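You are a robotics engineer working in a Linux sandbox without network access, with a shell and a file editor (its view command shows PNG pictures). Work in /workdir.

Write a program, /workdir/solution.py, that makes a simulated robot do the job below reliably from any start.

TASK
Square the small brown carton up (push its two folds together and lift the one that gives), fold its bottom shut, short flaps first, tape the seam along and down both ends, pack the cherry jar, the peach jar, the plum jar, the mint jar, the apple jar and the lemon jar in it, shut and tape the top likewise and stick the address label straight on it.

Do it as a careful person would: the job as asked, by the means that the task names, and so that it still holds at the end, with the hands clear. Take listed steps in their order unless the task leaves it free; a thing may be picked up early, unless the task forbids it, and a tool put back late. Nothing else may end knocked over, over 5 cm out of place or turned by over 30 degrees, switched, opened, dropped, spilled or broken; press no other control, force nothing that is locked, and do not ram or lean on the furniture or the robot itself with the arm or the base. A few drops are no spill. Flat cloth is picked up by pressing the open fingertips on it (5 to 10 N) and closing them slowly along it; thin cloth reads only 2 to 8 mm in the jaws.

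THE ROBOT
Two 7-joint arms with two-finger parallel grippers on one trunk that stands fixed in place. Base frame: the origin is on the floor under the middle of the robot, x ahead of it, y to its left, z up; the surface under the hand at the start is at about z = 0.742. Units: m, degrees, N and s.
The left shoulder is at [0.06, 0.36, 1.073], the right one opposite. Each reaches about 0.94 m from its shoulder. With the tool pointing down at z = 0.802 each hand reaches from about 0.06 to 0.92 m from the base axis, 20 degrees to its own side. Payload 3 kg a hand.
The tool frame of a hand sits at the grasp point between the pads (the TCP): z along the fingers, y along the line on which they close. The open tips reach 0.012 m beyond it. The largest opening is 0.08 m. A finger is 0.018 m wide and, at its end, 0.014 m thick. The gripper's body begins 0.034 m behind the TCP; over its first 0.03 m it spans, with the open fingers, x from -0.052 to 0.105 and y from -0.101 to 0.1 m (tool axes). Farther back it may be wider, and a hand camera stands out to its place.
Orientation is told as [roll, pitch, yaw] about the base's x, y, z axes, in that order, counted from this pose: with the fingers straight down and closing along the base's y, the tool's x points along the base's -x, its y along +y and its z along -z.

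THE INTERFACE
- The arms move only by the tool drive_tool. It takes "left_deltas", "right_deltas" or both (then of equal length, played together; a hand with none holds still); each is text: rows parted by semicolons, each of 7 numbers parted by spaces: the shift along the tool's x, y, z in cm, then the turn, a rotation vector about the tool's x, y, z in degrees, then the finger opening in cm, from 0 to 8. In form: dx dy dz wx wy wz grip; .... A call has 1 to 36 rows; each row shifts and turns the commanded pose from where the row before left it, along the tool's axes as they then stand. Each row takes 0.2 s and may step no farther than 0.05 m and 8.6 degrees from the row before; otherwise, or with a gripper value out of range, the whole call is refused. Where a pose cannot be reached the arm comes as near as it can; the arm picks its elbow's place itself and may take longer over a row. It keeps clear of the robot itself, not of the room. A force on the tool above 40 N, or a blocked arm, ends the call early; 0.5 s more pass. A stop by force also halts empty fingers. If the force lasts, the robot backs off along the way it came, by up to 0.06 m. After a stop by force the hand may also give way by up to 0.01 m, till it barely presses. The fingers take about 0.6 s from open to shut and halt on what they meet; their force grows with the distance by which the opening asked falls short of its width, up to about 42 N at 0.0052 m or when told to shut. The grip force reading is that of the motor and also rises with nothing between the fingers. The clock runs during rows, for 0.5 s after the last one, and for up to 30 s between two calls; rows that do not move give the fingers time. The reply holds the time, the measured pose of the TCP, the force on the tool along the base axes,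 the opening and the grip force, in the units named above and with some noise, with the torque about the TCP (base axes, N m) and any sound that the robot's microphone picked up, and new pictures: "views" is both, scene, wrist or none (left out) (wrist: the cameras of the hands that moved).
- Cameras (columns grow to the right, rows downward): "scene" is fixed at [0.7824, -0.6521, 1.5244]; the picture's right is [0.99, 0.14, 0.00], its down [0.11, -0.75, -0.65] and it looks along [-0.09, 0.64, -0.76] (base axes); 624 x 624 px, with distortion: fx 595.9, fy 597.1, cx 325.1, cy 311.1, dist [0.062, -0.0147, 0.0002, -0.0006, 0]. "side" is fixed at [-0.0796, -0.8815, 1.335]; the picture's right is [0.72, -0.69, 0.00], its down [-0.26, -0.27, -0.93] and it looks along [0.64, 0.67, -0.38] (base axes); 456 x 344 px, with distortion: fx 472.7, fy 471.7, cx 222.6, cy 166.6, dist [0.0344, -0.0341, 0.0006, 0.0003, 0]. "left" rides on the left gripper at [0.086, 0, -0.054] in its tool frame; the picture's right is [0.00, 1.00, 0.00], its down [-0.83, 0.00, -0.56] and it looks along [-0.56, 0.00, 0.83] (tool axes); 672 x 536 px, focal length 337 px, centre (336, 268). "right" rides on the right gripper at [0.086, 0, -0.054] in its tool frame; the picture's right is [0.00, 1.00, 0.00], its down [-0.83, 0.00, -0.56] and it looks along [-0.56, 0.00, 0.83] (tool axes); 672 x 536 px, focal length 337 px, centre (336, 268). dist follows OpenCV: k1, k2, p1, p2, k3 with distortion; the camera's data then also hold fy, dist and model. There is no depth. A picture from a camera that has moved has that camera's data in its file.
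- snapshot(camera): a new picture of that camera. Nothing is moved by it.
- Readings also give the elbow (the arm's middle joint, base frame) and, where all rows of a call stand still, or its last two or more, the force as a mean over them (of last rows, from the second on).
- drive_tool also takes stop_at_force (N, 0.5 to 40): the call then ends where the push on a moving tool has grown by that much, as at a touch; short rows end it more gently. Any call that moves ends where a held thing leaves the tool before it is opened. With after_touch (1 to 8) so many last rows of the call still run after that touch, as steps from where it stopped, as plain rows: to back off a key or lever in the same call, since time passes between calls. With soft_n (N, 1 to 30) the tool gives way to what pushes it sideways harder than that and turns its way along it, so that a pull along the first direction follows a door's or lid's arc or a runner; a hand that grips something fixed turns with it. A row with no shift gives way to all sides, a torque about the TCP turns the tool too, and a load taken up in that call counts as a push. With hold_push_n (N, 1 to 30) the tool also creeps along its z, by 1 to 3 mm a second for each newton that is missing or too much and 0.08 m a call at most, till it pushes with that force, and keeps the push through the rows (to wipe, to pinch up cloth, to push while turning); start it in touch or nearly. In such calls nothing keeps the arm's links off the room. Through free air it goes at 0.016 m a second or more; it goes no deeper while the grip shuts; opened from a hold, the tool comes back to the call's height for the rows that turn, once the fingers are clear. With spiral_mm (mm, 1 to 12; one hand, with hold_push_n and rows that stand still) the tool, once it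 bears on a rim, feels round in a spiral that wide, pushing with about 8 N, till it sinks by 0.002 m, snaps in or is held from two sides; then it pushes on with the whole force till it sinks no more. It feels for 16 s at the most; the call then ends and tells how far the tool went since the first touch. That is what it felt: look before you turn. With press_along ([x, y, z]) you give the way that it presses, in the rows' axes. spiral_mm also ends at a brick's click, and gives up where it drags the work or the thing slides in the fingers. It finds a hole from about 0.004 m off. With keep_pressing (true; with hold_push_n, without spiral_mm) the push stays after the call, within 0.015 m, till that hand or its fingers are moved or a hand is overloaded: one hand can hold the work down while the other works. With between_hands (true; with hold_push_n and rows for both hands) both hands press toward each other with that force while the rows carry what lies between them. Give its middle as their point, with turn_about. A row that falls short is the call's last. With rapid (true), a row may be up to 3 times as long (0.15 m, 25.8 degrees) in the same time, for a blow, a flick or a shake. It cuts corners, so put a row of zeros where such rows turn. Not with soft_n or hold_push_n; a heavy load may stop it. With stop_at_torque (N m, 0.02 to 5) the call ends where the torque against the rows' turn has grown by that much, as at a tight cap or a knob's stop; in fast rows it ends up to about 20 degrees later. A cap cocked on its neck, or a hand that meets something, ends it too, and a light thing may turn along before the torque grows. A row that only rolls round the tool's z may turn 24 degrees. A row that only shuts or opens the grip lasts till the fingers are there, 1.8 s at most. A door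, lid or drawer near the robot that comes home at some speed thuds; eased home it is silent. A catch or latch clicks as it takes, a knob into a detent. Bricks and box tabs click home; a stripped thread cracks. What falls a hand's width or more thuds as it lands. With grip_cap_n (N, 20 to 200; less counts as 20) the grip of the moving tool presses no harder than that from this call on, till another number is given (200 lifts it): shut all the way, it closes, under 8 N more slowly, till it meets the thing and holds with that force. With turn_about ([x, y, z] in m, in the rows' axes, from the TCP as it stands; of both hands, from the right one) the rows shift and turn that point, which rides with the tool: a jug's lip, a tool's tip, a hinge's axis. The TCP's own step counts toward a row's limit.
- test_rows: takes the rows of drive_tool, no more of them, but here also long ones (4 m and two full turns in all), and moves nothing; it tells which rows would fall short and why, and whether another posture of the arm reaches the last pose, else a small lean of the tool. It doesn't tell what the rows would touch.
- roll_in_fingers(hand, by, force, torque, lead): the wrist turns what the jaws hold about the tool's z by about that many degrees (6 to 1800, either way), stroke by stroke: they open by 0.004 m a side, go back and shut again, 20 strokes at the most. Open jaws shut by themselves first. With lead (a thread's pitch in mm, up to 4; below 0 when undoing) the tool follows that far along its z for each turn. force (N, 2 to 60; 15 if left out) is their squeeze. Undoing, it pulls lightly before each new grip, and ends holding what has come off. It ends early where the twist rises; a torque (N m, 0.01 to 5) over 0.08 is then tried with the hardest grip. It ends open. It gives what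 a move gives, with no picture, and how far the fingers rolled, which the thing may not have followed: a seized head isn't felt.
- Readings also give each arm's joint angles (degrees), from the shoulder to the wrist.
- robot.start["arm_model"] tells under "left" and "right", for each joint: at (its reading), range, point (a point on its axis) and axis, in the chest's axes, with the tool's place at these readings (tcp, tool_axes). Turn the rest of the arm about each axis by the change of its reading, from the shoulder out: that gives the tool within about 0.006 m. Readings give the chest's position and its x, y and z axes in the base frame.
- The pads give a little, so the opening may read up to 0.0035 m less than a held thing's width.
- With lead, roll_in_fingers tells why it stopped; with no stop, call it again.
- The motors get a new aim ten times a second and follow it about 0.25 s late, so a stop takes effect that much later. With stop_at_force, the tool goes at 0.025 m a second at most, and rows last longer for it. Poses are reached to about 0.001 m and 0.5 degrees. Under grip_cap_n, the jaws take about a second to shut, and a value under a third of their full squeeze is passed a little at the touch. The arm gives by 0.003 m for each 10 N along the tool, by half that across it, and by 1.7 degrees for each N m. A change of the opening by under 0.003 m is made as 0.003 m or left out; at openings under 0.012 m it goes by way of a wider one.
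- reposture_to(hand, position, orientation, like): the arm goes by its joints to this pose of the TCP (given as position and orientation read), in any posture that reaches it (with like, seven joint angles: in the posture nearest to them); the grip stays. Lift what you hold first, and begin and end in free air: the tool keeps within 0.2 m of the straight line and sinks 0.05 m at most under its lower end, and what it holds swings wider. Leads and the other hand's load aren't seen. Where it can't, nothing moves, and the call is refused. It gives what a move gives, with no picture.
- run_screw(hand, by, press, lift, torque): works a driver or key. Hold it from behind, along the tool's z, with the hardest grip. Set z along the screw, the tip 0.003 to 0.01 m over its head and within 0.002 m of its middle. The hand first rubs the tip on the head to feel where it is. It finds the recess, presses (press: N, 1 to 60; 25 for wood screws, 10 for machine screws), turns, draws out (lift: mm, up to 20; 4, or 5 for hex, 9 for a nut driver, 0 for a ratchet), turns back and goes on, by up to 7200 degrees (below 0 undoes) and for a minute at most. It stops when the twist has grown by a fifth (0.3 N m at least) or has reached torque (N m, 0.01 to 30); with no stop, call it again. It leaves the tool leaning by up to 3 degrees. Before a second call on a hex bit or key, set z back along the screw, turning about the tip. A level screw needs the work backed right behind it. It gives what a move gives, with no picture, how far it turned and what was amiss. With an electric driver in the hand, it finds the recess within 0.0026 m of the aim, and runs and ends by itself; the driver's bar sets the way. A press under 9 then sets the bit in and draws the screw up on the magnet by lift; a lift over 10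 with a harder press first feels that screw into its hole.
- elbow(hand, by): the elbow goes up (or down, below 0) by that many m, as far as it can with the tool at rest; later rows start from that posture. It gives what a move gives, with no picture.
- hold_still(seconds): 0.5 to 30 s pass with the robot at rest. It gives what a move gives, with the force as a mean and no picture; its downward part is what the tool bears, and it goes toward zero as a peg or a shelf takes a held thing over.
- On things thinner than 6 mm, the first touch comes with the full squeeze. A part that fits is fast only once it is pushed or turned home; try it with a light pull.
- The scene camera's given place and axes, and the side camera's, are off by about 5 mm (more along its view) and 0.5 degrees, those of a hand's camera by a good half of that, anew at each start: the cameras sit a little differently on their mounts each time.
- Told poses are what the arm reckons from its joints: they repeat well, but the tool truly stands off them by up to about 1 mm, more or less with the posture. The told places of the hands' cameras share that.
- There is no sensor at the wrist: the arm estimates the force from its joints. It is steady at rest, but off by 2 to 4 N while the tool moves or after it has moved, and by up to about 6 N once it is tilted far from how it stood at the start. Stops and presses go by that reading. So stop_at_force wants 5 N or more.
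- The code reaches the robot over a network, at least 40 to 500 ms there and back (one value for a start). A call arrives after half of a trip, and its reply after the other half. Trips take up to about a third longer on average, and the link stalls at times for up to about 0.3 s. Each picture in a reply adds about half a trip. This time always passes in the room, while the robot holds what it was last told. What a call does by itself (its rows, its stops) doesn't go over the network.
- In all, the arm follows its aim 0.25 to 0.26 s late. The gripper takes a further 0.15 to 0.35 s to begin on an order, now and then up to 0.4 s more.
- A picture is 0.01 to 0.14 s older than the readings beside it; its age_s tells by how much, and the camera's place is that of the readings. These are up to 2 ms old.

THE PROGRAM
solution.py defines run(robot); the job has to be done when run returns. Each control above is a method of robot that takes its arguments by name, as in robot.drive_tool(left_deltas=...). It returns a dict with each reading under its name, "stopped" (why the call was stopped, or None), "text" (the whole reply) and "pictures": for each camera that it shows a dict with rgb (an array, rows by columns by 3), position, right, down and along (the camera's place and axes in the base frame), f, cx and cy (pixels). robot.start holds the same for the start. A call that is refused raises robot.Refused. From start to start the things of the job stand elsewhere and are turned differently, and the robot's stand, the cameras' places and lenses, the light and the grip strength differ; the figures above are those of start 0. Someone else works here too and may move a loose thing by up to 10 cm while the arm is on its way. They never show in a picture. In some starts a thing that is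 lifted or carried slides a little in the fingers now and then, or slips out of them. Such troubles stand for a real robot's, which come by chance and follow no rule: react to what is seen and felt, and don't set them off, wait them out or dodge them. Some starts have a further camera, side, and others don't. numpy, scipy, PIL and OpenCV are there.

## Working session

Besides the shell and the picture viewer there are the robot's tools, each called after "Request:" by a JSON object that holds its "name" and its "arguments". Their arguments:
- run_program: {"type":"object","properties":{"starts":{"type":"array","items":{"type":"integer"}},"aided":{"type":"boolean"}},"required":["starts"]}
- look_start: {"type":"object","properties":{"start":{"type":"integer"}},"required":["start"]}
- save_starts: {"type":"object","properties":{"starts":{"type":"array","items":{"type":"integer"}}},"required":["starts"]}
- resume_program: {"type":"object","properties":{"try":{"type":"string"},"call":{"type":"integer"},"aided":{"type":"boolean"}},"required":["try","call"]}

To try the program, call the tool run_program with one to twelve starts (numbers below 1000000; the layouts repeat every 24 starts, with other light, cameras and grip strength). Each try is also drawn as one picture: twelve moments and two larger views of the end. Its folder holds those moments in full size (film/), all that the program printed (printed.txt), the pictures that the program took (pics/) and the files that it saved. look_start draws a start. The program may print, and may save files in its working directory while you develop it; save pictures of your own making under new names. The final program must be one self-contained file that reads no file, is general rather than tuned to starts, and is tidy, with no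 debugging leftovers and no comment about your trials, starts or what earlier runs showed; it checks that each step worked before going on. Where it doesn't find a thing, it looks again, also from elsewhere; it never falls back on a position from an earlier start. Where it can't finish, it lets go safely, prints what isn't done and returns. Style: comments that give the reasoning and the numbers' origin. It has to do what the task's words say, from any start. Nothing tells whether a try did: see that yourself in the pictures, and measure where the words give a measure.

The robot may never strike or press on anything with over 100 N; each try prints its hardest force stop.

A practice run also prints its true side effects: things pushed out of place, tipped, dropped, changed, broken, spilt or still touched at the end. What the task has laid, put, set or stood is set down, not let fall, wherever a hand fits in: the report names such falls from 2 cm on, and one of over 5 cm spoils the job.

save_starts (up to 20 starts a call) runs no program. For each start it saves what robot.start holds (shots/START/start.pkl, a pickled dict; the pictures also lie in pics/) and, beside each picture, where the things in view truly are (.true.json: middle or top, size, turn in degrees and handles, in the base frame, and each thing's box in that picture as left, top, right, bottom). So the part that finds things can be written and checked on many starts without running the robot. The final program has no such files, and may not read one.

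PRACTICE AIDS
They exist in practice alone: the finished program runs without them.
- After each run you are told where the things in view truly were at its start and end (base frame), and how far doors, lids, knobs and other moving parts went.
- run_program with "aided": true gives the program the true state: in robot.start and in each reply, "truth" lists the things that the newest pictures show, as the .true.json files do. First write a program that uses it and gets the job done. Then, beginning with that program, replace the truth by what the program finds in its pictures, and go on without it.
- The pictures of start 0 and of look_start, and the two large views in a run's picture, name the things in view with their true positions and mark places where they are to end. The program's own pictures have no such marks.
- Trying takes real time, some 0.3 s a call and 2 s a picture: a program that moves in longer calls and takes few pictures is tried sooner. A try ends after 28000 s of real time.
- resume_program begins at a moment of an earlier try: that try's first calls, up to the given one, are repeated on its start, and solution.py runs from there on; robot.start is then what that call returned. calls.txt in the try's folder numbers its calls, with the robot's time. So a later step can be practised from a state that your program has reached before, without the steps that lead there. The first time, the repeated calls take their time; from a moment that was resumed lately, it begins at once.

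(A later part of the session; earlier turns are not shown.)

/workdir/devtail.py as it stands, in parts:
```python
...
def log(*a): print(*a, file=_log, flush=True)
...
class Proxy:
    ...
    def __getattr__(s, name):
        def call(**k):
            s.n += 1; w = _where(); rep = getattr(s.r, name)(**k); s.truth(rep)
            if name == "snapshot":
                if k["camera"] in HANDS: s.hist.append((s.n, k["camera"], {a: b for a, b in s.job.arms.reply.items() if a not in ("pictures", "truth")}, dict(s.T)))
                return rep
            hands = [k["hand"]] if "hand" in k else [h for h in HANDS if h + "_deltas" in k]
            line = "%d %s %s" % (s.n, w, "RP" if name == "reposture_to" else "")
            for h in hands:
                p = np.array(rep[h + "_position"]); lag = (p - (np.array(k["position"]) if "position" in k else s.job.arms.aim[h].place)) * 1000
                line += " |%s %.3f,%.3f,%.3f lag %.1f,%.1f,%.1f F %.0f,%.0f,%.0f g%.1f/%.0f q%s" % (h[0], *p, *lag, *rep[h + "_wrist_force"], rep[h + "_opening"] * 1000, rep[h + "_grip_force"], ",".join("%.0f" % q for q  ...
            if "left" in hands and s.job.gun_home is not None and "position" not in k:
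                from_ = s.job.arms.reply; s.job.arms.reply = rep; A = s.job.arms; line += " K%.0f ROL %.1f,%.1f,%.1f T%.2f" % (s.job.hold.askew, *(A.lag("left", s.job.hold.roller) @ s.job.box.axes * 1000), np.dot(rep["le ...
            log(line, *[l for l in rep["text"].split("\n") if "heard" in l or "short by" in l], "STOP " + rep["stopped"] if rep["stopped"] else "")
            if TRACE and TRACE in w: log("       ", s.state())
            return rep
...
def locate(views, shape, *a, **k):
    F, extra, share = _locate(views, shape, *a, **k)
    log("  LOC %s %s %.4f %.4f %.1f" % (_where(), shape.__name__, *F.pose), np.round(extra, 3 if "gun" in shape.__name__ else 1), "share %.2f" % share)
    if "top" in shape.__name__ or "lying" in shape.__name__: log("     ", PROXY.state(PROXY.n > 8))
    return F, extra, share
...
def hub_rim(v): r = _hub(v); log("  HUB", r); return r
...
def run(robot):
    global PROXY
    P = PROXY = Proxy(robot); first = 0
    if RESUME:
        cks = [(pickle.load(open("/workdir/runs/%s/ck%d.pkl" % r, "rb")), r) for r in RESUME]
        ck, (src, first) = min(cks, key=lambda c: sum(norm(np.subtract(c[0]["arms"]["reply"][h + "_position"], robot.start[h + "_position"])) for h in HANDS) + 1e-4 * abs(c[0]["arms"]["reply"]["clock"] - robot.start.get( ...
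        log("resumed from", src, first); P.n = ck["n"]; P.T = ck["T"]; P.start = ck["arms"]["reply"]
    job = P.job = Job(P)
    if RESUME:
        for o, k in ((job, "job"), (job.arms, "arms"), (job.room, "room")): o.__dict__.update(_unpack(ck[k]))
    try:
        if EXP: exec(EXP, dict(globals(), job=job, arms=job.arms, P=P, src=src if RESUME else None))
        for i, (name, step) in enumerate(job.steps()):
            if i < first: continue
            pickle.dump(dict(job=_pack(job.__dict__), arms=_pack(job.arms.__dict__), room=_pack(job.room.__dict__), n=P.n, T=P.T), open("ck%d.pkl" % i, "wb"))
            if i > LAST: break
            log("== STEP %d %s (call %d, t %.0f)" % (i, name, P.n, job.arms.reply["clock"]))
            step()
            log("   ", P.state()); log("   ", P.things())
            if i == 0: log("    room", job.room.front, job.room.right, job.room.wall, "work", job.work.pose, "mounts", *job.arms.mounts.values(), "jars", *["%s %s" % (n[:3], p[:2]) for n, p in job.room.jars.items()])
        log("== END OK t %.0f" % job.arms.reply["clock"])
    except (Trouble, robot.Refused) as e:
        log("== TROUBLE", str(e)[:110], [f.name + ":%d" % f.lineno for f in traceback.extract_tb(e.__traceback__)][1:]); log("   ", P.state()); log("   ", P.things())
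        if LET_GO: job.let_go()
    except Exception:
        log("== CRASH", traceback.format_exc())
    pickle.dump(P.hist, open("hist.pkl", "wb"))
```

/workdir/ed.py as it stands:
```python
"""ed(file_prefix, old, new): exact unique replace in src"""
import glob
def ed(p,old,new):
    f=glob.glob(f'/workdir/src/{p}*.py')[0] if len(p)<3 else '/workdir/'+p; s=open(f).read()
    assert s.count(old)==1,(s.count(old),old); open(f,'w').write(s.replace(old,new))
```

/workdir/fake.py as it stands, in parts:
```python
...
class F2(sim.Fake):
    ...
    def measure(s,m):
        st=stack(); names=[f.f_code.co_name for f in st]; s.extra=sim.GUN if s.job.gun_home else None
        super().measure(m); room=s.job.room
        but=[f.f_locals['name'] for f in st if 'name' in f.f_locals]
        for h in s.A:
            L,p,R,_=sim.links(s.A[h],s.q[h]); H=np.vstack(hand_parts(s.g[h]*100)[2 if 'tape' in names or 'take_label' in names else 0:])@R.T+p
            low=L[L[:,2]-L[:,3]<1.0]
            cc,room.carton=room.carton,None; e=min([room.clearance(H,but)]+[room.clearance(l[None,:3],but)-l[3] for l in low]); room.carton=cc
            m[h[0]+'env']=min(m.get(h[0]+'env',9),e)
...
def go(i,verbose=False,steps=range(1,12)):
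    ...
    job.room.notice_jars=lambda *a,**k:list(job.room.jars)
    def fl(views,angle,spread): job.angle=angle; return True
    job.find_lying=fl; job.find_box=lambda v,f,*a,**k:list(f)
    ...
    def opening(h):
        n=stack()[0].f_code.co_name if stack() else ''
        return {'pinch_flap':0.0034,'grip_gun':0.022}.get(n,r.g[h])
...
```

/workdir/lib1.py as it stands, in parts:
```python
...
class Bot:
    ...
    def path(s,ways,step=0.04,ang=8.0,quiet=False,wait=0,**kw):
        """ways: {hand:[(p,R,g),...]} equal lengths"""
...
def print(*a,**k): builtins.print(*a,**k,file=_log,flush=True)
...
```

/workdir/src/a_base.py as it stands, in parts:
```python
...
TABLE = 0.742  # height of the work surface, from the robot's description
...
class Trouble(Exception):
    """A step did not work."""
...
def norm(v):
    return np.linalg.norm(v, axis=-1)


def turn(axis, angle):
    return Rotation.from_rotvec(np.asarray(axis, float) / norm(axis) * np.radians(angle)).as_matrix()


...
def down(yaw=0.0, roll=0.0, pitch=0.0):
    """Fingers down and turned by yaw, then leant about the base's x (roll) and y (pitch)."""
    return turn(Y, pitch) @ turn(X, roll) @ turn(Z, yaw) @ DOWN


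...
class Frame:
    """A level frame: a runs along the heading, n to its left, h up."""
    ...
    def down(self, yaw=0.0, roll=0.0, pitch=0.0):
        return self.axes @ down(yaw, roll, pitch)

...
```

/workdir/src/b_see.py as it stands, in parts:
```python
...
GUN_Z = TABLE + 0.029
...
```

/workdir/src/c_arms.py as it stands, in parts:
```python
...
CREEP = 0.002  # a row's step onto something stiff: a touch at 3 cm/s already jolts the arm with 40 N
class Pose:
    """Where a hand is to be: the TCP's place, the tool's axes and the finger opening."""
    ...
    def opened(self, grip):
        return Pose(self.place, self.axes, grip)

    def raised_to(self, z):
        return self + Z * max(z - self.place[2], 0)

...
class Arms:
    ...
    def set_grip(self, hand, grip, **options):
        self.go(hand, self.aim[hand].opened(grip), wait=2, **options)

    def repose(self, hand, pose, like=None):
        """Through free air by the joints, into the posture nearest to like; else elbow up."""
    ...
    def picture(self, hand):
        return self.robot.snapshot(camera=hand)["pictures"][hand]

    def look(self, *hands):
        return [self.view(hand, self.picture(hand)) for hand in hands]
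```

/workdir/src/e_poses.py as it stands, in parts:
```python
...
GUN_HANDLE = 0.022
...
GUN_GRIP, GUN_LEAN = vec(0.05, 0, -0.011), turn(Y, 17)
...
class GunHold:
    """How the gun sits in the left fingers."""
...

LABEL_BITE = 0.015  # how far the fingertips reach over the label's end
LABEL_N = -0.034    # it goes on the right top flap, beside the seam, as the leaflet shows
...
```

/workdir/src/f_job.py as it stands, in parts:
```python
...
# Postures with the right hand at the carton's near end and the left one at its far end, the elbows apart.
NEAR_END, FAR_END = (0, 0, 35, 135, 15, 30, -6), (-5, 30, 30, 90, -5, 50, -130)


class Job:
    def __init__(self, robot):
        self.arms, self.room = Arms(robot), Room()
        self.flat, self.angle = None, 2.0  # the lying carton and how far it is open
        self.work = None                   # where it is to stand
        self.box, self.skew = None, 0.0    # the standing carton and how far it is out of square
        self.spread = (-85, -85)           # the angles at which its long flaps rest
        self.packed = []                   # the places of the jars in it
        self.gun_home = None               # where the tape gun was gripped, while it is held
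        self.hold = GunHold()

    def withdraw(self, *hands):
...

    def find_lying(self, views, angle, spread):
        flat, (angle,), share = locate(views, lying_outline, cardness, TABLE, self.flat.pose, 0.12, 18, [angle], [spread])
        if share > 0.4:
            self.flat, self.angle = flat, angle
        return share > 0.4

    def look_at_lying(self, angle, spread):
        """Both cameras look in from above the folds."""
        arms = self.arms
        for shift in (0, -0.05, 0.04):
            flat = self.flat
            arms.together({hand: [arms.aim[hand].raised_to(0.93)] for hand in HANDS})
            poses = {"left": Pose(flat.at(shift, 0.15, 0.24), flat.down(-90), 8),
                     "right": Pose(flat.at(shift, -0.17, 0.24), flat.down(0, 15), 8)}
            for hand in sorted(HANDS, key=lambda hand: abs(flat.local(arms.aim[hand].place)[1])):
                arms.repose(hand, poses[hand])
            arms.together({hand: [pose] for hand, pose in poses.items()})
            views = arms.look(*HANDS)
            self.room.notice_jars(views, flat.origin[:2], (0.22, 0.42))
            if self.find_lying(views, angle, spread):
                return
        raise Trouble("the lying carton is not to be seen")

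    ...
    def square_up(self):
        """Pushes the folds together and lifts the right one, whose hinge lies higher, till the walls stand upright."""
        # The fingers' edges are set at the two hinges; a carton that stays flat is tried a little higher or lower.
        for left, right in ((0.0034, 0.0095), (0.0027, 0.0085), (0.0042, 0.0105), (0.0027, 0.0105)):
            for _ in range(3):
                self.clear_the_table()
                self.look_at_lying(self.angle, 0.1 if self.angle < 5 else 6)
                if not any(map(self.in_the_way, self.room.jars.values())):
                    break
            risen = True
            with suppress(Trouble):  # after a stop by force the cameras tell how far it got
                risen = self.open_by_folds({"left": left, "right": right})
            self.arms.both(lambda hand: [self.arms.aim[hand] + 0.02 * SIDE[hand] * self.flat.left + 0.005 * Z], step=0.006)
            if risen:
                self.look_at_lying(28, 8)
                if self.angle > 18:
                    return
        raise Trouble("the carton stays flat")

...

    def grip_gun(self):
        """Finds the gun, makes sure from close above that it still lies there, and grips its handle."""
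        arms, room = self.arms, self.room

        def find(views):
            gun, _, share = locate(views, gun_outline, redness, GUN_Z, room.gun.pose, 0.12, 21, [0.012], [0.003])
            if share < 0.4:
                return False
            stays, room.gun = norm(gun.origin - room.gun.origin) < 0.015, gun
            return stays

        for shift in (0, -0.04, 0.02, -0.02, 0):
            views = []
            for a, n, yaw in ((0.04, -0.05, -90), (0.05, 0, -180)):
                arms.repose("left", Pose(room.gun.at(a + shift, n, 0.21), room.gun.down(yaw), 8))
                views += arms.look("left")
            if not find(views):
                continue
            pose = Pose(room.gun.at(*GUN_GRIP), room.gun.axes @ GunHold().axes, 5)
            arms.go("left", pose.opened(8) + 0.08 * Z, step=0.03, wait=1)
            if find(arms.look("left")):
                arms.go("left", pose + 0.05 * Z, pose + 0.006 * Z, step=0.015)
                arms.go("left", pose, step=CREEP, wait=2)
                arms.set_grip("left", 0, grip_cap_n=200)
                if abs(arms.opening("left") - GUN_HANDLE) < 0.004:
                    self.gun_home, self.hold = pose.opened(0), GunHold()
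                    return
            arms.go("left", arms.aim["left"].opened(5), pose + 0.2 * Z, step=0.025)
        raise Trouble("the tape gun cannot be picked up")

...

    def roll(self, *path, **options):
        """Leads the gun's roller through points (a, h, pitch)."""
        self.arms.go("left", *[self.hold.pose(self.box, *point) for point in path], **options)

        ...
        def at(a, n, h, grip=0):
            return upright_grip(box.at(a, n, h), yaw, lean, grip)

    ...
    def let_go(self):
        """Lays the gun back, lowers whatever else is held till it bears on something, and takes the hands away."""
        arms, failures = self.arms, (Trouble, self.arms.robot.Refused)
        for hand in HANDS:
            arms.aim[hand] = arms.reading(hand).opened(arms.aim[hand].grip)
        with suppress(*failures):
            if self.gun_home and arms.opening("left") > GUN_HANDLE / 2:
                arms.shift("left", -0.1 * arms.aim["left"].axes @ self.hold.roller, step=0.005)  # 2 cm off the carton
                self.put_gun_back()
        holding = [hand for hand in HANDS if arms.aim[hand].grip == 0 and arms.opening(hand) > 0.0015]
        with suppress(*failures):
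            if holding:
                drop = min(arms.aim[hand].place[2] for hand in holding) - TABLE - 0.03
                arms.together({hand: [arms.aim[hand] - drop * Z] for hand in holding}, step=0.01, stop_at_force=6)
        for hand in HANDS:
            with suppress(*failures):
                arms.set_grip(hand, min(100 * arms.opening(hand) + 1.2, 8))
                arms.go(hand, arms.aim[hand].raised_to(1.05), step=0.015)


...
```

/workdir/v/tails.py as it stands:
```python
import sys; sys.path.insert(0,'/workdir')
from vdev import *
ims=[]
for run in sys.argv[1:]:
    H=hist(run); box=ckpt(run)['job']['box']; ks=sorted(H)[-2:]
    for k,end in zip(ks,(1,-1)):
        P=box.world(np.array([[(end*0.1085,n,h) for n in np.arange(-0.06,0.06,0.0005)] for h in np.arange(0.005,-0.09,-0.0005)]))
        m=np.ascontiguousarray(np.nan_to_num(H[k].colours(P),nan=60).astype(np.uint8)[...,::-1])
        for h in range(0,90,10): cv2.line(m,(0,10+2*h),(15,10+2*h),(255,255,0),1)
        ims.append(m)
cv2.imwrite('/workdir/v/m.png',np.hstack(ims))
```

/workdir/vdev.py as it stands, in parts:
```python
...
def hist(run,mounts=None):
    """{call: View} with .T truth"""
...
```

```bash
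cd /workdir; python3 - <<'E'
from ed import ed
s=open('src/f_job.py').read()
a=s.index('    def grip_gun(self):'); b=s.index('    def roll(self, *path')
s=s[:a]+'''    def find_gun(self, views, share):
        """Tells whether it is seen where it was last. One that has fallen may point any way."""
        gun, _, found = locate(views, gun_outline, redness, GUN_Z, self.room.gun.pose, 0.2, 180, [0.012], [0.003])
        if found < share:
            return False
        gun.heading = (gun.heading + 180) % 360 - 180
        stays, self.room.gun = norm(gun.origin - self.room.gun.origin) < 0.015, gun
        return stays

    def grip_gun(self):
        """Finds the gun, makes sure from close above that it still lies there, and grips its handle."""
        arms, room = self.arms, self.room
        for shift in (0, -0.04, 0.02, -0.02, 0.04, 0):
            views = []
            for a, n, yaw in ((0.04, -0.05, -90), (0.05, 0, -180)):
                arms.repose("left", Pose(room.gun.at(a + shift, n, 0.21), room.gun.down(yaw), 8))
                views += arms.look("left")
            if not self.find_gun(views, 0.5):
                continue
            arms.go("left", gun_pose(room.gun).opened(8) + 0.08 * Z, step=0.03, wait=1)
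            if self.find_gun(arms.look("left"), 0.7):
                pose = gun_pose(room.gun).opened(5)
                arms.go("left", pose + 0.05 * Z, pose + 0.02 * Z, step=0.015)
                arms.go("left", pose + 0.006 * Z, step=0.005)
                arms.go("left", pose, step=CREEP, wait=2)
                arms.set_grip("left", 0, grip_cap_n=200)
                if abs(arms.opening("left") - GUN_HANDLE) < 0.004:
                    return
            arms.go("left", arms.aim["left"].opened(5), gun_pose(room.gun).opened(5) + 0.2 * Z, step=0.025)
        raise Trouble("the tape gun cannot be picked up")

    def over_gun(self):
        """Between the gun's place and the carton, where the wrist has room to turn it."""
        return Pose((0.62, self.box.origin[1] + 0.25, 1.1), turn(Y, 35) @ gun_pose(self.room.gun).axes, 0)

    def fetch_gun(self):
        """Brings it nose down to the near end. If it has turned in the fingers, it is laid back and taken anew."""
        arms, room, holding, home = self.arms, self.room, self.arms.aim["right"], None
        for _ in range(4):
            self.grip_gun()
            home = room.gun = home or room.gun  # also after a fall it goes back to where it lay
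            self.hold, seated = GunHold(), hub_rim(arms.picture("left"))
            try:
                arms.shift("left", 0.02 * Z, step=0.01)
                arms.shift("left", 0.18 * Z, step=0.03)
                arms.repose("left", self.over_gun(), GUN_ALOFT)
                arms.go("left", self.hold.pose(self.box, -0.128, 0.06, 90, 0.08))
                if np.median(abs(hub_rim(arms.picture("left")) - seated)) < 15:  # pixels: 4 degrees or 3 mm
                    return
                self.put_gun_back()
            except Slipped:
                self.hold, room.gun = None, Frame(*arms.aim["left"].place[:2], home.heading, GUN_Z)
                arms.go("right", holding, step=CREEP)
                arms.go("left", arms.aim["left"].opened(8).raised_to(1.0))
        raise Trouble("the tape gun does not stay in the fingers")

    def put_gun_back(self):
        """It comes down from high up, because its nose may hang low."""
        arms, home = self.arms, gun_pose(self.room.gun) - self.hold.slid * self.room.gun.along
        arms.go("left", arms.aim["left"].raised_to(1.08), self.over_gun())
        arms.repose("left", home + 0.2 * Z)
        arms.go("left", home + 0.02 * Z, step=0.015)
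        arms.go("left", home, step=0.006, wait=2)
        arms.set_grip("left", 5)
        self.hold = None
        arms.shift("left", 0.2 * Z)

'''+s[b:]
open('src/f_job.py','w').write(s)
ed('f','''        self.gun_home = None               # where the tape gun was gripped, while it is held
        self.hold = GunHold()
''','''        self.hold = None                   # how the tape gun sits in the fingers, while it is held
''')
ed('f','''if self.gun_home and arms''','''if self.hold and arms''')
ed('f','''(-5, 30, 30, 90, -5, 50, -130)
''','''(-5, 30, 30, 90, -5, 50, -130)
# With the elbow straight up, the left shoulder does not wind itself up to its stop while the gun goes round the carton.
GUN_ALOFT = (5, 14, 0, 95, 0, 90, -170)
''')
ed('e','''LABEL_BITE = 0.015''','''def gun_pose(gun):
    """The left hand on the gun where it lies."""
    return Pose(gun.at(*GUN_GRIP), gun.axes @ GunHold().axes, 0)


LABEL_BITE = 0.015''')
# lying carton: several start angles
ed('f','''    def find_lying(self, views, angle, spread):
        flat, (angle,), share = locate(views, lying_outline, cardness, TABLE, self.flat.pose, 0.12, 18, [angle], [spread])
''','''    def find_lying(self, views, angles, spread):
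        """Fits the lying carton, which is open by about one of these angles."""
        flat, (angle,), share = max((locate(views, lying_outline, cardness, TABLE, self.flat.pose, 0.12, 18, [angle], [spread])
                                     for angle in angles), key=lambda fit: fit[2])
''')
ed('f','''    def look_at_lying(self, angle, spread):''','''    def look_at_lying(self, angles, spread):''')
ed('f','''self.find_lying(views, angle, spread):''','''self.find_lying(views, angles, spread):''')
ed('f','''self.look_at_lying(self.angle, 0.1''','''self.look_at_lying([self.angle], 0.1''')
ed('f','''self.look_at_lying(28, 8)''','''self.look_at_lying(range(4, 45, 8), 4)''')
ed('devtail.py','s.job.gun_home is not None','s.job.hold is not None')
ed('fake.py','s.job.gun_home else','s.job.hold else')
ed('fake.py','def fl(views,angle,spread): job.angle=angle; return True','def fl(views,angles,spread): job.angle=angles[0] if len(angles)==1 else 28; return True')
E
sed -i 's/for o, k in ((job, "job"), (job.arms, "arms"), (job.room, "room")): o.__dict__.update(_unpack(ck\[k\]))/&/' devtail.py
cat > /tmp/g.py <<'E'
import sys; sys.path.insert(0,'/workdir')
from vdev import *
import re
for s in (97,96,98,99,100,104):
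    H=hist('078_start%d'%s); L=open('/workdir/runs/078_start%d/log.txt'%s).read().split('\n')
    last=None
    for i,l in enumerate(L):
        if re.match(r'\d+ ',l): last=int(l.split()[0])
        if 'LOC find_lying' in l:
            vs=[H[last+1],H[last+2]]; near=[float(x) for x in l.split()[3:6]]
            r=[locate(vs,lying_outline,cardness,TABLE,near,0.12,18,[a],[4]) for a in range(4,45,8)]
            print(s,l.split()[6:],re.findall(r'(?:lewa|riwa) \d+',L[i+1])[:1],' '.join('%.0f:%.2f'%(x[1][0],x[2]) for x in r))
E
python3 /tmp/g.py
```

```text
97 ['[3.1]', 'share', '0.72'] ['lewa 2'] 3:0.72 4:0.61 18:0.36 26:0.30 35:0.30 46:0.32
97 ['[22.7]', 'share', '0.33'] ['lewa 12'] 12:0.75 12:0.75 12:0.74 23:0.36 35:0.26 45:0.23
97 ['[28.7]', 'share', '0.41'] ['lewa 12'] 12:0.77 12:0.77 12:0.77 29:0.43 34:0.42 41:0.32
96 ['[3.2]', 'share', '0.72'] ['lewa 2'] 3:0.72 3:0.73 21:0.50 27:0.38 36:0.35 38:0.41
96 ['[27.8]', 'share', '0.65'] ['lewa 27'] -1:0.32 22:0.38 28:0.66 28:0.65 37:0.41 43:0.40
98 ['[3.4]', 'share', '0.72'] ['riwa 2'] 3:0.72 7:0.50 3:0.71 6:0.44 39:0.31 45:0.32
98 ['[28.5]', 'share', '0.64'] ['riwa 27'] 7:0.30 23:0.41 28:0.63 28:0.64 29:0.64 28:0.64
99 ['[3.3]', 'share', '0.70'] ['lewa 2'] 3:0.71 3:0.70 21:0.39 27:0.26 35:0.33 43:0.37
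99 ['[27.9]', 'share', '0.63'] ['lewa 27'] 1:0.27 17:0.36 28:0.62 28:0.65 30:0.46 37:0.35
100 ['[3.6]', 'share', '0.72'] ['riwa 2'] 4:0.73 4:0.72 4:0.72 28:0.31 34:0.34 42:0.30
100 ['[28.7]', 'share', '0.60'] ['riwa 27'] 18:0.35 18:0.36 23:0.38 29:0.60 29:0.58 40:0.34
104 ['[4.]', 'share', '0.74'] ['lewa 2'] 4:0.74 4:0.75 20:0.32 31:0.24 38:0.27 48:0.33
104 ['[29.1]', 'share', '0.60'] ['lewa 27'] 3:0.33 21:0.37 29:0.62 29:0.61 32:0.43 44:0.33
```

```bash
cd /workdir; LETGO=1 ./mk 10 078_start100:5 078_start103:5 078_start101:10 078_start106:5; sed -i 's/^LAST=10/LAST=5/' solution.py; python3 - <<'E'
s=open('/workdir/solution.py').read()
s=s.replace('if i > LAST: break','if i > max(LAST, first): break')
open('/workdir/solution.py','w').write(s)
E
sed -i 's/if i > LAST: break/if i > max(LAST, first): break/' devtail.py; python3 fake.py 4 7 | cut -c1-200
```

```text
('078_start100', 5) resume call 177
('078_start103', 5) resume call 192
('078_start101', 10) resume call 439
('078_start106', 5) resume call 170
LAYOUT 4 work [ 0.613  0.02  20.   ] flat [0.722 0.041 0.01 ] wall 0.634 gun [ 0.724  0.443 -6.217] label [ 0.871 -0.242 -1.831]
   parked ch 0.62,0.31>0.59,0.32 pe 0.72,0.32>0.59,0.39 pl 0.80,0.33>0.59,0.46 mi 0.76,-0.18>0.59,-0.33 le 0.60,-0.17>0.59,-0.24
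  stand_bottom_up:1271 r arms 7 r[24,20,3,107,15,68,-3]
  pinch_flap:1288 r arms 7 r[24,20,3,107,15,68,-3]
  stand_bottom_up:1274 lr arms 6 l[41,2,-10,136,40,42,17] r[19,40,3,76,20,80,-8]
  grip_gun:1379 l lenv 0 l[-9,50,4,97,5,17,-198]
  grip_gun:1380 l lenv 0 l[-9,51,4,96,5,17,-198]
  grip_gun:1381 l lenv 0 l[-9,51,4,96,5,17,-198]
  put_gun_back:1418 l lenv 0 l[-9,50,3,98,5,16,-199]
  put_gun_back:1419 l lenv 0 l[-9,50,3,98,5,16,-199]
  grip_gun:1379 l lenv 0 l[-9,50,4,97,5,17,-198]
  grip_gun:1380 l lenv 0 l[-9,51,4,96,5,17,-198]
  grip_gun:1381 l lenv 0 l[-9,51,4,96,5,17,-198]
  put_gun_back:1418 l lenv 0 l[-9,50,3,98,5,16,-199]
  put_gun_back:1419 l lenv 0 l[-9,50,3,98,5,16,-199]
LAYOUT 7 work [ 0.613  0.02  20.   ] flat [ 0.732  0.115 -9.239] wall 0.690 gun [0.733 0.478 0.907] label [ 0.766 -0.25   2.627]
   grip lemon (-16, -0.008) yaw 175 free 0.0161
   grip mint (24, 0.004) yaw -19 free 0.0035
   parked ch 0.65,0.38>0.59,0.23 pe 0.73,0.36>0.59,0.30 pl 0.82,0.38>0.59,0.37 mi 0.90,-0.19>0.64,-0.28 ap 0.67,-0.09>0.59,-0.23 le 0.69,-0.25>0.66,-0.21
  stand_bottom_up:1274 lr arms 6 l[37,2,-6,136,40,42,17] r[19,40,3,76,20,80,-8]
  grip_gun:1379 l lenv 0 l[-11,52,2,93,3,19,-192]
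  grip_gun:1380 l lenv 0 l[-11,52,2,93,3,18,-192]
  grip_gun:1381 l lenv 0 l[-11,52,2,93,3,18,-192]
  put_gun_back:1418 l lenv 0 l[-11,52,2,94,3,17,-192]
  put_gun_back:1419 l lenv 0 l[-11,52,2,94,3,17,-192]
  grip_gun:1379 l lenv 0 l[-11,52,2,93,3,19,-192]
  grip_gun:1380 l lenv 0 l[-11,52,2,93,3,18,-192]
  grip_gun:1381 l lenv 0 l[-11,52,2,93,3,18,-192]
  put_gun_back:1418 l lenv 0 l[-11,52,2,94,3,17,-192]
  put_gun_back:1419 l lenv 0 l[-11,52,2,94,3,17,-192]
```

Request:
{"name": "resume_program", "arguments": {"try": "078_start100", "call": 177, "aided": true}}

```text
start 100: the program ran to its end; ended at 438 s after 70 calls; force stops 0; side effects: none; picture: runs/079_start100/film.png
truly, at the start (base frame, m): small brown carton middle [0.721, 0.116, 0.744], turned -90.0 degrees; cherry jar middle [0.621, 0.315, 0.77], turned 120.0 degrees; small brown carton inside top [0.682, 0.116, 0.82], turned -90.0 degrees; peach jar middle [0.725, 0.323, 0.77], turned -114.0 degrees; plum jar middle [0.802, 0.328, 0.77], turned -101.0 degrees; mint jar middle [0.758, -0.18, 0.77], turned -51.0 degrees; apple jar middle [0.653, -0.295, 0.77], turned 51.0 degrees; lemon jar middle [0.601, -0.168, 0.77], turned -74.0 degrees; address label middle [0.873, -0.242, 0.817], turned -92.0 degrees; small brown carton left bottom flap middle [0.641, 0.145, 0.75], turned to 0.0 degrees (shut 90.0, open 0.0); small brown carton right bottom flap middle [0.643, -0.065, 0.746], turned to -0.0 degrees (shut 90.0, open 0.0); small brown carton front bottom flap middle [0.638, 0.115, 0.744], turned to 0.0 degrees (shut 90.0, open 0.0); small brown carton back bottom flap middle [0.639, -0.035, 0.753], turned to 0.0 degrees (shut 90.0, open 0.0); small brown carton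 right wall middle [0.723, -0.064, 0.746], turned to 2.0 degrees (shut 90.0, open 0.0); small brown carton back wall middle [0.722, -0.034, 0.753], turned to 178.0 degrees (shut 90.0, open 0.0); small brown carton left wall middle [0.721, 0.146, 0.75], turned to 2.0 degrees (shut 90.0, open 0.0)
truly, at the end (base frame, m): small brown carton middle [0.638, -0.061, 0.863], turned 17.0 degrees; cherry jar middle [0.591, 0.321, 0.77], turned 120.0 degrees; small brown carton inside top [0.615, 0.013, 0.903], turned 17.0 degrees; peach jar middle [0.592, 0.391, 0.77], turned -70.0 degrees; plum jar middle [0.592, 0.461, 0.77], turned -88.0 degrees; mint jar middle [0.59, -0.329, 0.77], turned -53.0 degrees; apple jar middle [0.653, -0.295, 0.77], turned 51.0 degrees; lemon jar middle [0.591, -0.229, 0.77], turned -80.0 degrees; address label middle [0.873, -0.242, 0.817], turned -92.0 degrees; small brown carton back bottom flap middle [0.605, 0.05, 0.909], turned to 90.2 degrees (shut 90.0, open 0.0); small brown carton front bottom flap middle [0.627, -0.024, 0.909], turned to 90.2 degrees (shut 90.0, open 0.0); small brown carton back wall middle [0.594, 0.086, 0.863], turned to 90.5 degrees (shut 90.0, open 0.0); small brown carton right bottom flap middle [0.682, 0.033, 0.905], turned to 89.9 degrees (shut 90.0, open 0.0); small brown carton left bottom flap middle [0.55, -0.008, 0.905], turned to 89.9 degrees (shut 90.0, open 0.0); small brown carton right wall middle [0.718, 0.044, 0.863], turned to 89.5 degrees (shut 90.0, open 0.0); small brown carton left wall middle [0.514, -0.018, 0.863], turned to 89.5 degrees (shut 90.0, open 0.0)
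truly, parts that move: small brown carton left bottom flap turns from 90 (shut) to 0 (open) degrees: 0 at the start, 0 to 109.2 on the way, 89.9 at the end; small brown carton right bottom flap turns from 90 (shut) to 0 (open) degrees: -0 at the start, -0 to 108.7 on the way, 89.9 at the end; small brown carton front bottom flap turns from 90 (shut) to 0 (open) degrees: 0 at the start, -147.9 to 90.3 on the way, 90.2 at the end; small brown carton back bottom flap turns from 90 (shut) to 0 (open) degrees: 0 at the start, -150.7 to 90.3 on the way, 90.2 at the end; small brown carton right wall turns from 90 (shut) to 0 (open) degrees: 2 at the start, 2 to 135 on the way, 89.5 at the end; small brown carton back wall turns from 90 (shut) to 0 (open) degrees: 178 at the start, 45 to 178 on the way, 90.5 at the end; small brown carton left wall turns from 90 (shut) to 0 (open) degrees: 2 at the start, 2 to 135 on the way, 89.5 at the end; small brown carton left top flap turns from 90 (shut) to 0 (open) degrees: 0 at the start, -1.3 to 0 on the way, -1.2 at the end
```

Request:
{"name": "resume_program", "arguments": {"try": "078_start103", "call": 192, "aided": true}}

```text
start 103: the program ran to its end; ended at 456 s after 71 calls; force stops 0; side effects: none; picture: runs/080_start103/film.png
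truly, at the start (base frame, m): cherry jar middle [0.65, 0.376, 0.77], turned -99.0 degrees; small brown carton inside top [0.705, 0.195, 0.82], turned -99.0 degrees; peach jar middle [0.728, 0.356, 0.77], turned -123.0 degrees; plum jar middle [0.819, 0.377, 0.77], turned 93.0 degrees; mint jar middle [0.9, -0.191, 0.77], turned 174.0 degrees; apple jar middle [0.666, -0.093, 0.77], turned -64.0 degrees; lemon jar middle [0.687, -0.247, 0.77], turned 103.0 degrees; address label middle [0.767, -0.25, 0.817], turned -87.0 degrees; label feeder middle [0.793, -0.249, 0.779], turned -87.0 degrees; small brown carton right wall middle [0.715, 0.011, 0.746], turned to 2.0 degrees (shut 90.0, open 0.0); small brown carton right bottom flap middle [0.636, 0.024, 0.746], turned to -0.0 degrees (shut 90.0, open 0.0); small brown carton back wall middle [0.72, 0.041, 0.753], turned to 178.0 degrees (shut 90.0, open 0.0); small brown carton right top flap middle [0.794, -0.002, 0.746], turned to -0.0 degrees (shut 90.0, open 0.0); small brown carton back bottom flap middle [0.637, 0.054, 0.753], turned to 0.0 degrees (shut 90.0, open 0.0); small brown carton back top flap middle [0.803, 0.027, 0.753], turned to 0.0 degrees (shut 90.0, open 0.0); small brown carton left bottom flap middle [0.67, 0.231, 0.75], turned to 0.0 degrees (shut 90.0, open 0.0)
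truly, at the end (base frame, m): small brown carton middle [0.654, -0.046, 0.863], turned 21.0 degrees; cherry jar middle [0.589, 0.221, 0.77], turned -115.0 degrees; small brown carton inside top [0.626, 0.025, 0.903], turned 21.0 degrees; peach jar middle [0.589, 0.291, 0.77], turned -160.0 degrees; plum jar middle [0.589, 0.362, 0.77], turned 84.0 degrees; mint jar middle [0.639, -0.287, 0.77], turned -78.0 degrees; apple jar middle [0.59, -0.238, 0.77], turned -75.0 degrees; lemon jar middle [0.66, -0.209, 0.77], turned 84.0 degrees; address label middle [0.767, -0.25, 0.817], turned -87.0 degrees; small brown carton front bottom flap middle [0.64, -0.011, 0.909], turned to 90.2 degrees (shut 90.0, open 0.0); small brown carton back bottom flap middle [0.612, 0.061, 0.909], turned to 90.2 degrees (shut 90.0, open 0.0); small brown carton back wall middle [0.598, 0.097, 0.863], turned to 90.1 degrees (shut 90.0, open 0.0); small brown carton left bottom flap middle [0.562, 0.0, 0.905], turned to 89.9 degrees (shut 90.0, open 0.0); small brown carton right bottom flap middle [0.69, 0.05, 0.905], turned to 89.9 degrees (shut 90.0, open 0.0); small brown carton left wall middle [0.527, -0.014, 0.863], turned to 89.9 degrees (shut 90.0, open 0.0); small brown carton right wall middle [0.726, 0.065, 0.863], turned to 89.9 degrees (shut 90.0, open 0.0)
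truly, parts that move: small brown carton right wall turns from 90 (shut) to 0 (open) degrees: 2 at the start, 2 to 135 on the way, 89.9 at the end; small brown carton right bottom flap turns from 90 (shut) to 0 (open) degrees: -0 at the start, -0 to 109.7 on the way, 89.9 at the end; small brown carton back wall turns from 90 (shut) to 0 (open) degrees: 178 at the start, 45 to 178 on the way, 90.1 at the end; small brown carton right top flap turns from 90 (shut) to 0 (open) degrees: -0 at the start, -0 to 0.8 on the way, 0.8 at the end; small brown carton back bottom flap turns from 90 (shut) to 0 (open) degrees: 0 at the start, -150.3 to 90.3 on the way, 90.2 at the end; small brown carton back top flap turns from 90 (shut) to 0 (open) degrees: 0 at the start, -1.4 to 5.9 on the way, 3.8 at the end; small brown carton left bottom flap turns from 90 (shut) to 0 (open) degrees: 0 at the start, 0 to 109.4 on the way, 89.9 at the end; small brown carton left wall turns from 90 (shut) to 0 (open) degrees: 2 at the start, 2 to 135 on the way, 89.9 at the end
```

```bash
cd /workdir; for r in 079_start100 080_start103; do echo "## $r"; grep -v "^    cherr" runs/$r/log.txt | sed -E "s/0\.([0-9]{3})/.\1/g; s/^([0-9]+) [a-z_]*:?/\1 /; s/\|l [-0-9.,]+ lag [-0-9.,]+ //; s/ F [-0-9,]+//; s/F [-0-9,]+ //" | grep -E "RP|HUB|TAPE|==|heard|K-?[1-9]|press|14[0-9][0-9] " | cut -c1-110 | sed -n '4,44p'; done
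```

```text
## 079_start100
  HUB [296 284 280 276 260 258 272 270 270 272]
190 1400  g22.0/22 q-42,36,40,98,-26,39,-184 K0 ROL 0.2,0.4,-0.3 T0.12 
191 1401 RP g22.0/22 q4,14,5,94,5,90,-182 
192 1402  g22.0/22 q13,-26,18,148,107,46,-120 K0 ROL 2.2,-0.7,-0.1 T0.04 
  HUB [298 286 280 276 272 272 272 274 274 276]
194 1425  g22.0/22 q15,-6,33,144,146,39,-171 K0 ROL 0.1,-0.2,-0.0 T0.29 
195 1425  g22.0/22 q14,-5,32,144,144,39,-170 K0 ROL 0.0,-0.3,-0.1 T0.08 
196 1451  g22.0/22 q14,-5,32,143,143,39,-170 K0 ROL 0.5,-0.1,-0.3 T0.20 
197 1451  g22.0/22 q14,-4,31,143,142,39,-169 K0 ROL -2.9,-0.1,-0.7 T0.60 
198 1451  g22.0/22 q13,-4,31,143,141,39,-168 K0 ROL -4.1,-0.3,-1.5 T0.68 
199 1451  g22.3/22 q13,-4,31,142,141,39,-168 K0 ROL -4.2,-0.4,-0.8 T0.88 
200 1425  g28.1/22 q11,-2,28,138,132,39,-162 K-16 ROL -7.0,-0.0,-1.6 T1.04 
201 1425  g28.1/22 q11,-3,28,138,131,38,-161 K-16 ROL -6.1,-0.0,-1.7 T0.92 
202 1425  g28.1/22 q11,-4,28,138,130,38,-158 K-16 ROL -6.8,-0.1,-1.4 T1.06 heard: rip 
203 1425  g28.1/22 q11,-6,28,138,129,37,-156 K-16 ROL -6.4,-0.3,-1.4 T0.82 
204 1425  g28.1/22 q12,-7,28,137,127,37,-154 K-16 ROL -6.4,-0.1,-1.6 T0.98 heard: rip 
205 1425  g22.0/22 q14,-11,32,142,138,35,-160 K0 ROL 0.6,0.9,0.2 T0.24 
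206 1425  g22.0/22 q10,-4,22,131,107,44,-116 K0 ROL 0.7,1.7,0.1 T0.12 
207 1478  g22.0/22 q10,-4,22,131,107,44,-116 K0 ROL 0.7,0.6,0.7 T0.06 
208 1478  g22.0/22 q10,-4,22,131,107,44,-116 K0 ROL 1.0,1.0,1.9 T-0.11 heard: rip 
209 1478  g22.0/22 q10,-4,22,131,107,44,-117 K0 ROL 1.0,0.9,3.1 T-0.10 
210 1425  g22.0/21 q10,-2,21,128,104,45,-115 K0 ROL -1.2,1.0,3.2 T0.28 heard: rip 
211 1430  |r .636,-.052,.932 lag -0.3,-0.7,0.9 g79.6/0 q-20,38,46,106,16,46,-99 
212 1431  |r .637,-.051,.925 lag -0.0,0.4,7.8 g79.6/0 q-20,38,46,106,16,45,-100 
213 1425  g22.0/22 q2,52,11,61,77,72,-56 K0 ROL -0.6,1.4,2.0 T0.69 heard: rip, rip, rip, rip 
214 1425  g22.0/22 q3,65,10,41,74,75,-49 K0 ROL 0.5,1.5,0.1 T0.18 heard: rip 
215 1425  g22.0/22 q3,68,10,38,74,75,-49 K0 ROL 0.1,1.3,0.7 T0.10 
216 1451  g22.0/22 q3,66,11,42,74,74,-51 K0 ROL 0.6,1.5,0.6 T0.00 
217 1451  g22.0/21 q3,64,11,45,74,74,-52 K0 ROL 1.4,0.9,-0.3 T-0.10 
218 1451  g22.3/22 q2,62,11,48,75,73,-54 K0 ROL 1.7,1.4,-0.8 T-0.29 
219 1425  g28.8/23 q2,67,12,42,76,77,-37 K17 ROL 5.2,2.0,-2.0 T-0.66 heard: rip 
220 1425  g28.8/22 q2,68,12,41,75,77,-37 K17 ROL 4.3,2.2,-1.4 T-0.56 
221 1425  g28.8/22 q2,69,13,40,75,77,-38 K17 ROL 4.7,1.6,-1.7 T-0.47 heard: rip 
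222 1425  g28.8/22 q2,70,13,40,75,77,-39 K17 ROL 4.7,1.9,-1.8 T-0.55 
223 1425  g28.8/22 q2,72,13,39,75,77,-39 K17 ROL 4.2,2.1,-1.7 T-0.49 
224 1425  g28.8/22 q1,63,13,52,76,74,-48 K17 ROL 2.1,1.5,-1.1 T-0.32 
225 1425  g28.8/22 q1,58,14,58,76,72,-54 K17 ROL 1.9,0.6,0.0 T-0.22 heard: snap 
226 1425  g25.6/22 q3,38,11,75,78,67,-66 K17 ROL 0.1,2.1,-0.2 T-0.01 
227 1425  g22.0/22 q-1,-3,12,123,87,63,-98 K17 ROL -1.2,2.1,-0.1 T0.09 
228 1415  g22.0/22 q-2,14,11,94,3,90,-181 K17 ROL -1.1,1.1,-0.6 T0.21 
229 1416 RP g22.0/22 q-24,30,18,100,-5,36,-196 
## 080_start103
  HUB [292 286 282 282 280 276 268 398 258 250]
205 1400  g22.0/28 q-41,38,38,95,-30,40,-171 K0 ROL 0.0,0.4,-1.6 T0.25 
206 1401 RP g22.0/28 q6,14,2,94,1,91,-170 
207 1402  g22.0/28 q17,-25,17,147,111,40,-121 K0 ROL 1.1,-0.5,-0.7 T-0.26 
  HUB [288 284 282 282 278 276 272 268 262 252]
209 1425  g22.0/28 q17,-4,30,142,152,36,-176 K0 ROL -0.7,0.4,-0.9 T-0.24 
210 1425  g22.0/28 q16,-3,30,141,150,36,-175 K0 ROL -0.4,-0.5,-1.0 T-0.22 
211 1451  g22.0/28 q16,-3,30,141,149,36,-174 K0 ROL 0.2,-0.3,-0.6 T-0.19 
212 1451  g22.0/28 q16,-2,29,140,148,36,-174 K0 ROL -1.8,-0.7,-1.2 T0.08 
213 1451  g22.1/28 q16,-2,29,140,147,36,-173 K0 ROL -4.8,-0.8,-2.2 T0.43 
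214 1451  g22.1/28 q16,-2,29,140,147,36,-172 K0 ROL -5.6,-0.9,-2.9 T0.55 
215 1451  g22.1/28 q16,-2,29,140,147,36,-172 K0 ROL -5.9,-0.8,-2.8 T0.56 
216 1425  g24.2/28 q14,-1,28,138,142,36,-169 K-7 ROL -7.5,-1.4,-2.9 T0.65 
217 1425  g24.2/28 q15,-3,28,138,142,35,-167 K-7 ROL -6.5,-0.7,-2.6 T0.51 
218 1425  g24.2/28 q15,-4,28,138,140,34,-165 K-7 ROL -6.7,-0.2,-3.1 T0.73 heard: rip 
219 1425  g24.2/28 q15,-5,28,138,140,33,-163 K-7 ROL -6.6,-0.9,-2.8 T0.61 
220 1425  g24.2/29 q15,-6,28,137,138,32,-161 K-7 ROL -6.6,-1.0,-2.8 T0.74 heard: rip 
221 1425  g22.1/28 q16,-8,30,139,144,32,-166 K0 ROL 0.2,0.4,-0.3 T-0.25 
222 1425  g22.0/28 q13,-3,20,130,111,40,-118 K0 ROL -0.0,-0.0,-1.0 T-0.41 heard: rip 
223 1478  g22.0/28 q13,-3,20,130,111,40,-118 K0 ROL 0.2,-0.0,-0.5 T-0.41 
224 1478  g22.0/28 q13,-3,20,130,111,40,-119 K0 ROL 0.2,-0.1,2.0 T-0.43 
225 1425  g22.0/28 q12,-1,19,128,108,41,-117 K0 ROL -0.4,0.4,2.1 T-0.23 heard: rip 
226 1430  |r .650,-.037,.932 lag -0.3,-0.2,0.7 g80.0/0 q-7,37,33,98,24,53,-106 
227 1431  |r .650,-.038,.926 lag -0.2,-0.3,8.1 g80.0/0 q-7,37,33,98,24,52,-107 
228 1425  g22.0/28 q1,49,9,67,81,70,-59 K0 ROL -1.1,0.7,1.4 T0.01 heard: rip, rip, rip, rip, rip 
229 1425  g22.0/28 q1,59,8,52,78,72,-54 K0 ROL 0.2,-0.7,-0.8 T-0.65 
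230 1425  g22.0/28 q1,61,8,50,78,72,-54 K0 ROL 0.5,0.2,-0.8 T-0.67 
231 1451  g22.0/28 q1,59,9,52,78,71,-55 K0 ROL 0.0,0.9,-0.0 T-0.66 
232 1451  g22.0/28 q1,58,9,55,78,71,-56 K0 ROL 1.0,1.1,-0.5 T-0.71 
233 1451  g22.1/29 q1,56,9,57,79,70,-58 K0 ROL 3.3,0.8,-2.1 T-1.12 heard: rip 
234 1451  g22.2/28 q1,56,9,58,79,70,-58 K0 ROL 3.8,1.1,-2.2 T-1.20 
235 1425  g24.3/28 q0,58,10,56,79,72,-52 K6 ROL 4.8,1.0,-2.5 T-1.23 heard: rip 
236 1425  g24.3/28 q0,58,10,56,79,72,-53 K6 ROL 5.3,1.1,-1.7 T-1.31 
237 1425  g24.3/28 q0,59,10,55,79,72,-53 K6 ROL 4.7,1.0,-1.6 T-1.29 
238 1425  g24.3/28 q0,60,10,55,79,71,-54 K6 ROL 5.0,1.2,-2.2 T-1.33 heard: rip 
239 1425  g24.3/28 q0,61,10,55,79,71,-55 K6 ROL 4.5,1.1,-1.9 T-1.26 
240 1425  g24.3/28 q0,56,10,63,80,69,-62 K6 ROL 2.4,0.4,-1.5 T-0.95 
241 1425  g24.3/29 q2,52,8,68,82,68,-67 K6 ROL 1.5,-0.4,-0.9 T-0.81 heard: snap 
242 1425  g23.7/27 q3,33,9,81,81,61,-77 K6 ROL -1.4,-0.6,-0.1 T-0.51 
243 1425  g22.1/28 q2,-6,11,127,92,55,-109 K6 ROL -1.7,0.6,-0.4 T-0.31 
244 1415  g22.0/28 q1,14,8,94,0,91,-170 K6 ROL -2.3,0.1,-1.1 T0.17 
```

```bash
cd /workdir; for r in 079_start100 080_start103; do grep -E "TAPE|==|red t" runs/$r/log.txt | sed -E 's/.*red t/red t/'; done; python3 v/tails.py 079_start100 080_start103 | tail -3
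```

```text
== STEP 5 tape the bottom (call 177, t 305)
  TAPE [22. 26. 24. 24. 26. 28. 29. 28. 26. 26. 26.]
  TAPE [35. 36. 33. 34.]
  TAPE [38. 38. 37. 39.]
red t 0.733,0.457,0.771 y-11.0 t0
== END OK t 438
== STEP 5 tape the bottom (call 192, t 331)
  TAPE [14. 26. 27. 28. 29. 32. 33. 31. 29. 28. 27.]
  TAPE [35. 34. 34. 33.]
  TAPE [38. 38. 38. 38.]
red t 0.736,0.478,0.771 y2.0 t0
== END OK t 456
```

Request:
{"name": "resume_program", "arguments": {"try": "078_start101", "call": 439, "aided": true}}

```text
start 101: the program ran to its end; ended at 940 s after 112 calls; force stops 0; side effects: none; picture: runs/081_start101/film.png
truly, at the start (base frame, m): small brown carton middle [0.67, 0.028, 0.744], turned -77.0 degrees; cherry jar middle [0.715, 0.182, 0.77], turned 10.0 degrees; small brown carton inside top [0.632, 0.019, 0.82], turned -77.0 degrees; peach jar middle [0.63, 0.229, 0.77], turned 66.0 degrees; plum jar middle [0.86, 0.209, 0.77], turned -73.0 degrees; mint jar middle [0.627, -0.344, 0.77], turned -48.0 degrees; apple jar middle [0.711, -0.26, 0.77], turned -56.0 degrees; lemon jar middle [0.79, -0.292, 0.77], turned -173.0 degrees; address label middle [0.783, -0.394, 0.817], turned -91.0 degrees; small brown carton left wall middle [0.664, 0.057, 0.75], turned to 2.0 degrees (shut 90.0, open 0.0); small brown carton left bottom flap middle [0.586, 0.04, 0.75], turned to 0.0 degrees (shut 90.0, open 0.0); small brown carton left top flap middle [0.742, 0.074, 0.75], turned to 0.0 degrees (shut 90.0, open 0.0); small brown carton front bottom flap middle [0.588, 0.009, 0.744], turned to 0.0 degrees (shut 90.0, open 0.0); small brown carton front top flap middle [0.752, 0.046, 0.744], turned to 0.0 degrees (shut 90.0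, open 0.0); red tape gun middle [0.851, 0.36, 0.771], turned 6.0 degrees; small brown carton back bottom flap middle [0.621, -0.137, 0.753], turned to 0.0 degrees (shut 90.0, open 0.0)
truly, at the end (base frame, m): small brown carton middle [0.65, -0.043, 0.789], turned -157.0 degrees; cherry jar middle [0.628, 0.001, 0.773], turned -15.0 degrees; small brown carton inside top [0.62, 0.027, 0.75], turned -157.0 degrees; peach jar middle [0.607, 0.053, 0.773], turned 52.0 degrees; plum jar middle [0.646, 0.094, 0.777], turned -79.0 degrees; mint jar middle [0.668, 0.033, 0.777], turned -84.0 degrees; apple jar middle [0.592, -0.038, 0.777], turned 146.0 degrees; lemon jar middle [0.567, 0.022, 0.777], turned -43.0 degrees; address label middle [0.783, -0.394, 0.817], turned -91.0 degrees; small brown carton back top flap middle [0.604, 0.063, 0.835], turned to 90.2 degrees (shut 90.0, open 0.0); small brown carton front top flap middle [0.635, -0.008, 0.835], turned to 90.2 degrees (shut 90.0, open 0.0); small brown carton back wall middle [0.589, 0.098, 0.789], turned to 90.5 degrees (shut 90.0, open 0.0); small brown carton right top flap middle [0.556, 0.001, 0.831], turned to 89.9 degrees (shut 90.0, open 0.0); small brown carton left top flap middle [0.683, 0.054, 0.831], turned to 89.9 degrees (shut 90.0, open 0.0); small brown carton right wall middle [0.521, -0.014, 0.789], turned to 89.5 degrees (shut 90.0, open 0.0); small brown carton left wall middle [0.718, 0.069, 0.789], turned to 89.5 degrees (shut 90.0, open 0.0)
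truly, parts that move: small brown carton left wall turns from 90 (shut) to 0 (open) degrees: 2 at the start, 2 to 135 on the way, 89.5 at the end; small brown carton left bottom flap turns from 90 (shut) to 0 (open) degrees: 0 at the start, 0 to 110.7 on the way, 89.7 at the end; small brown carton left top flap turns from 90 (shut) to 0 (open) degrees: 0 at the start, -0.9 to 102.5 on the way, 89.9 at the end; small brown carton front bottom flap turns from 90 (shut) to 0 (open) degrees: 0 at the start, -147.6 to 90.3 on the way, 90 at the end; small brown carton front top flap turns from 90 (shut) to 0 (open) degrees: 0 at the start, -148 to 90.3 on the way, 90.2 at the end; small brown carton back bottom flap turns from 90 (shut) to 0 (open) degrees: 0 at the start, -150.7 to 90.4 on the way, 90 at the end; small brown carton right bottom flap turns from 90 (shut) to 0 (open) degrees: -0 at the start, -0 to 109.4 on the way, 89.7 at the end; small brown carton right wall turns from 90 (shut) to 0 (open) degrees: 2 at the start, 2 to 135 on the way, 89.5 at the end
```

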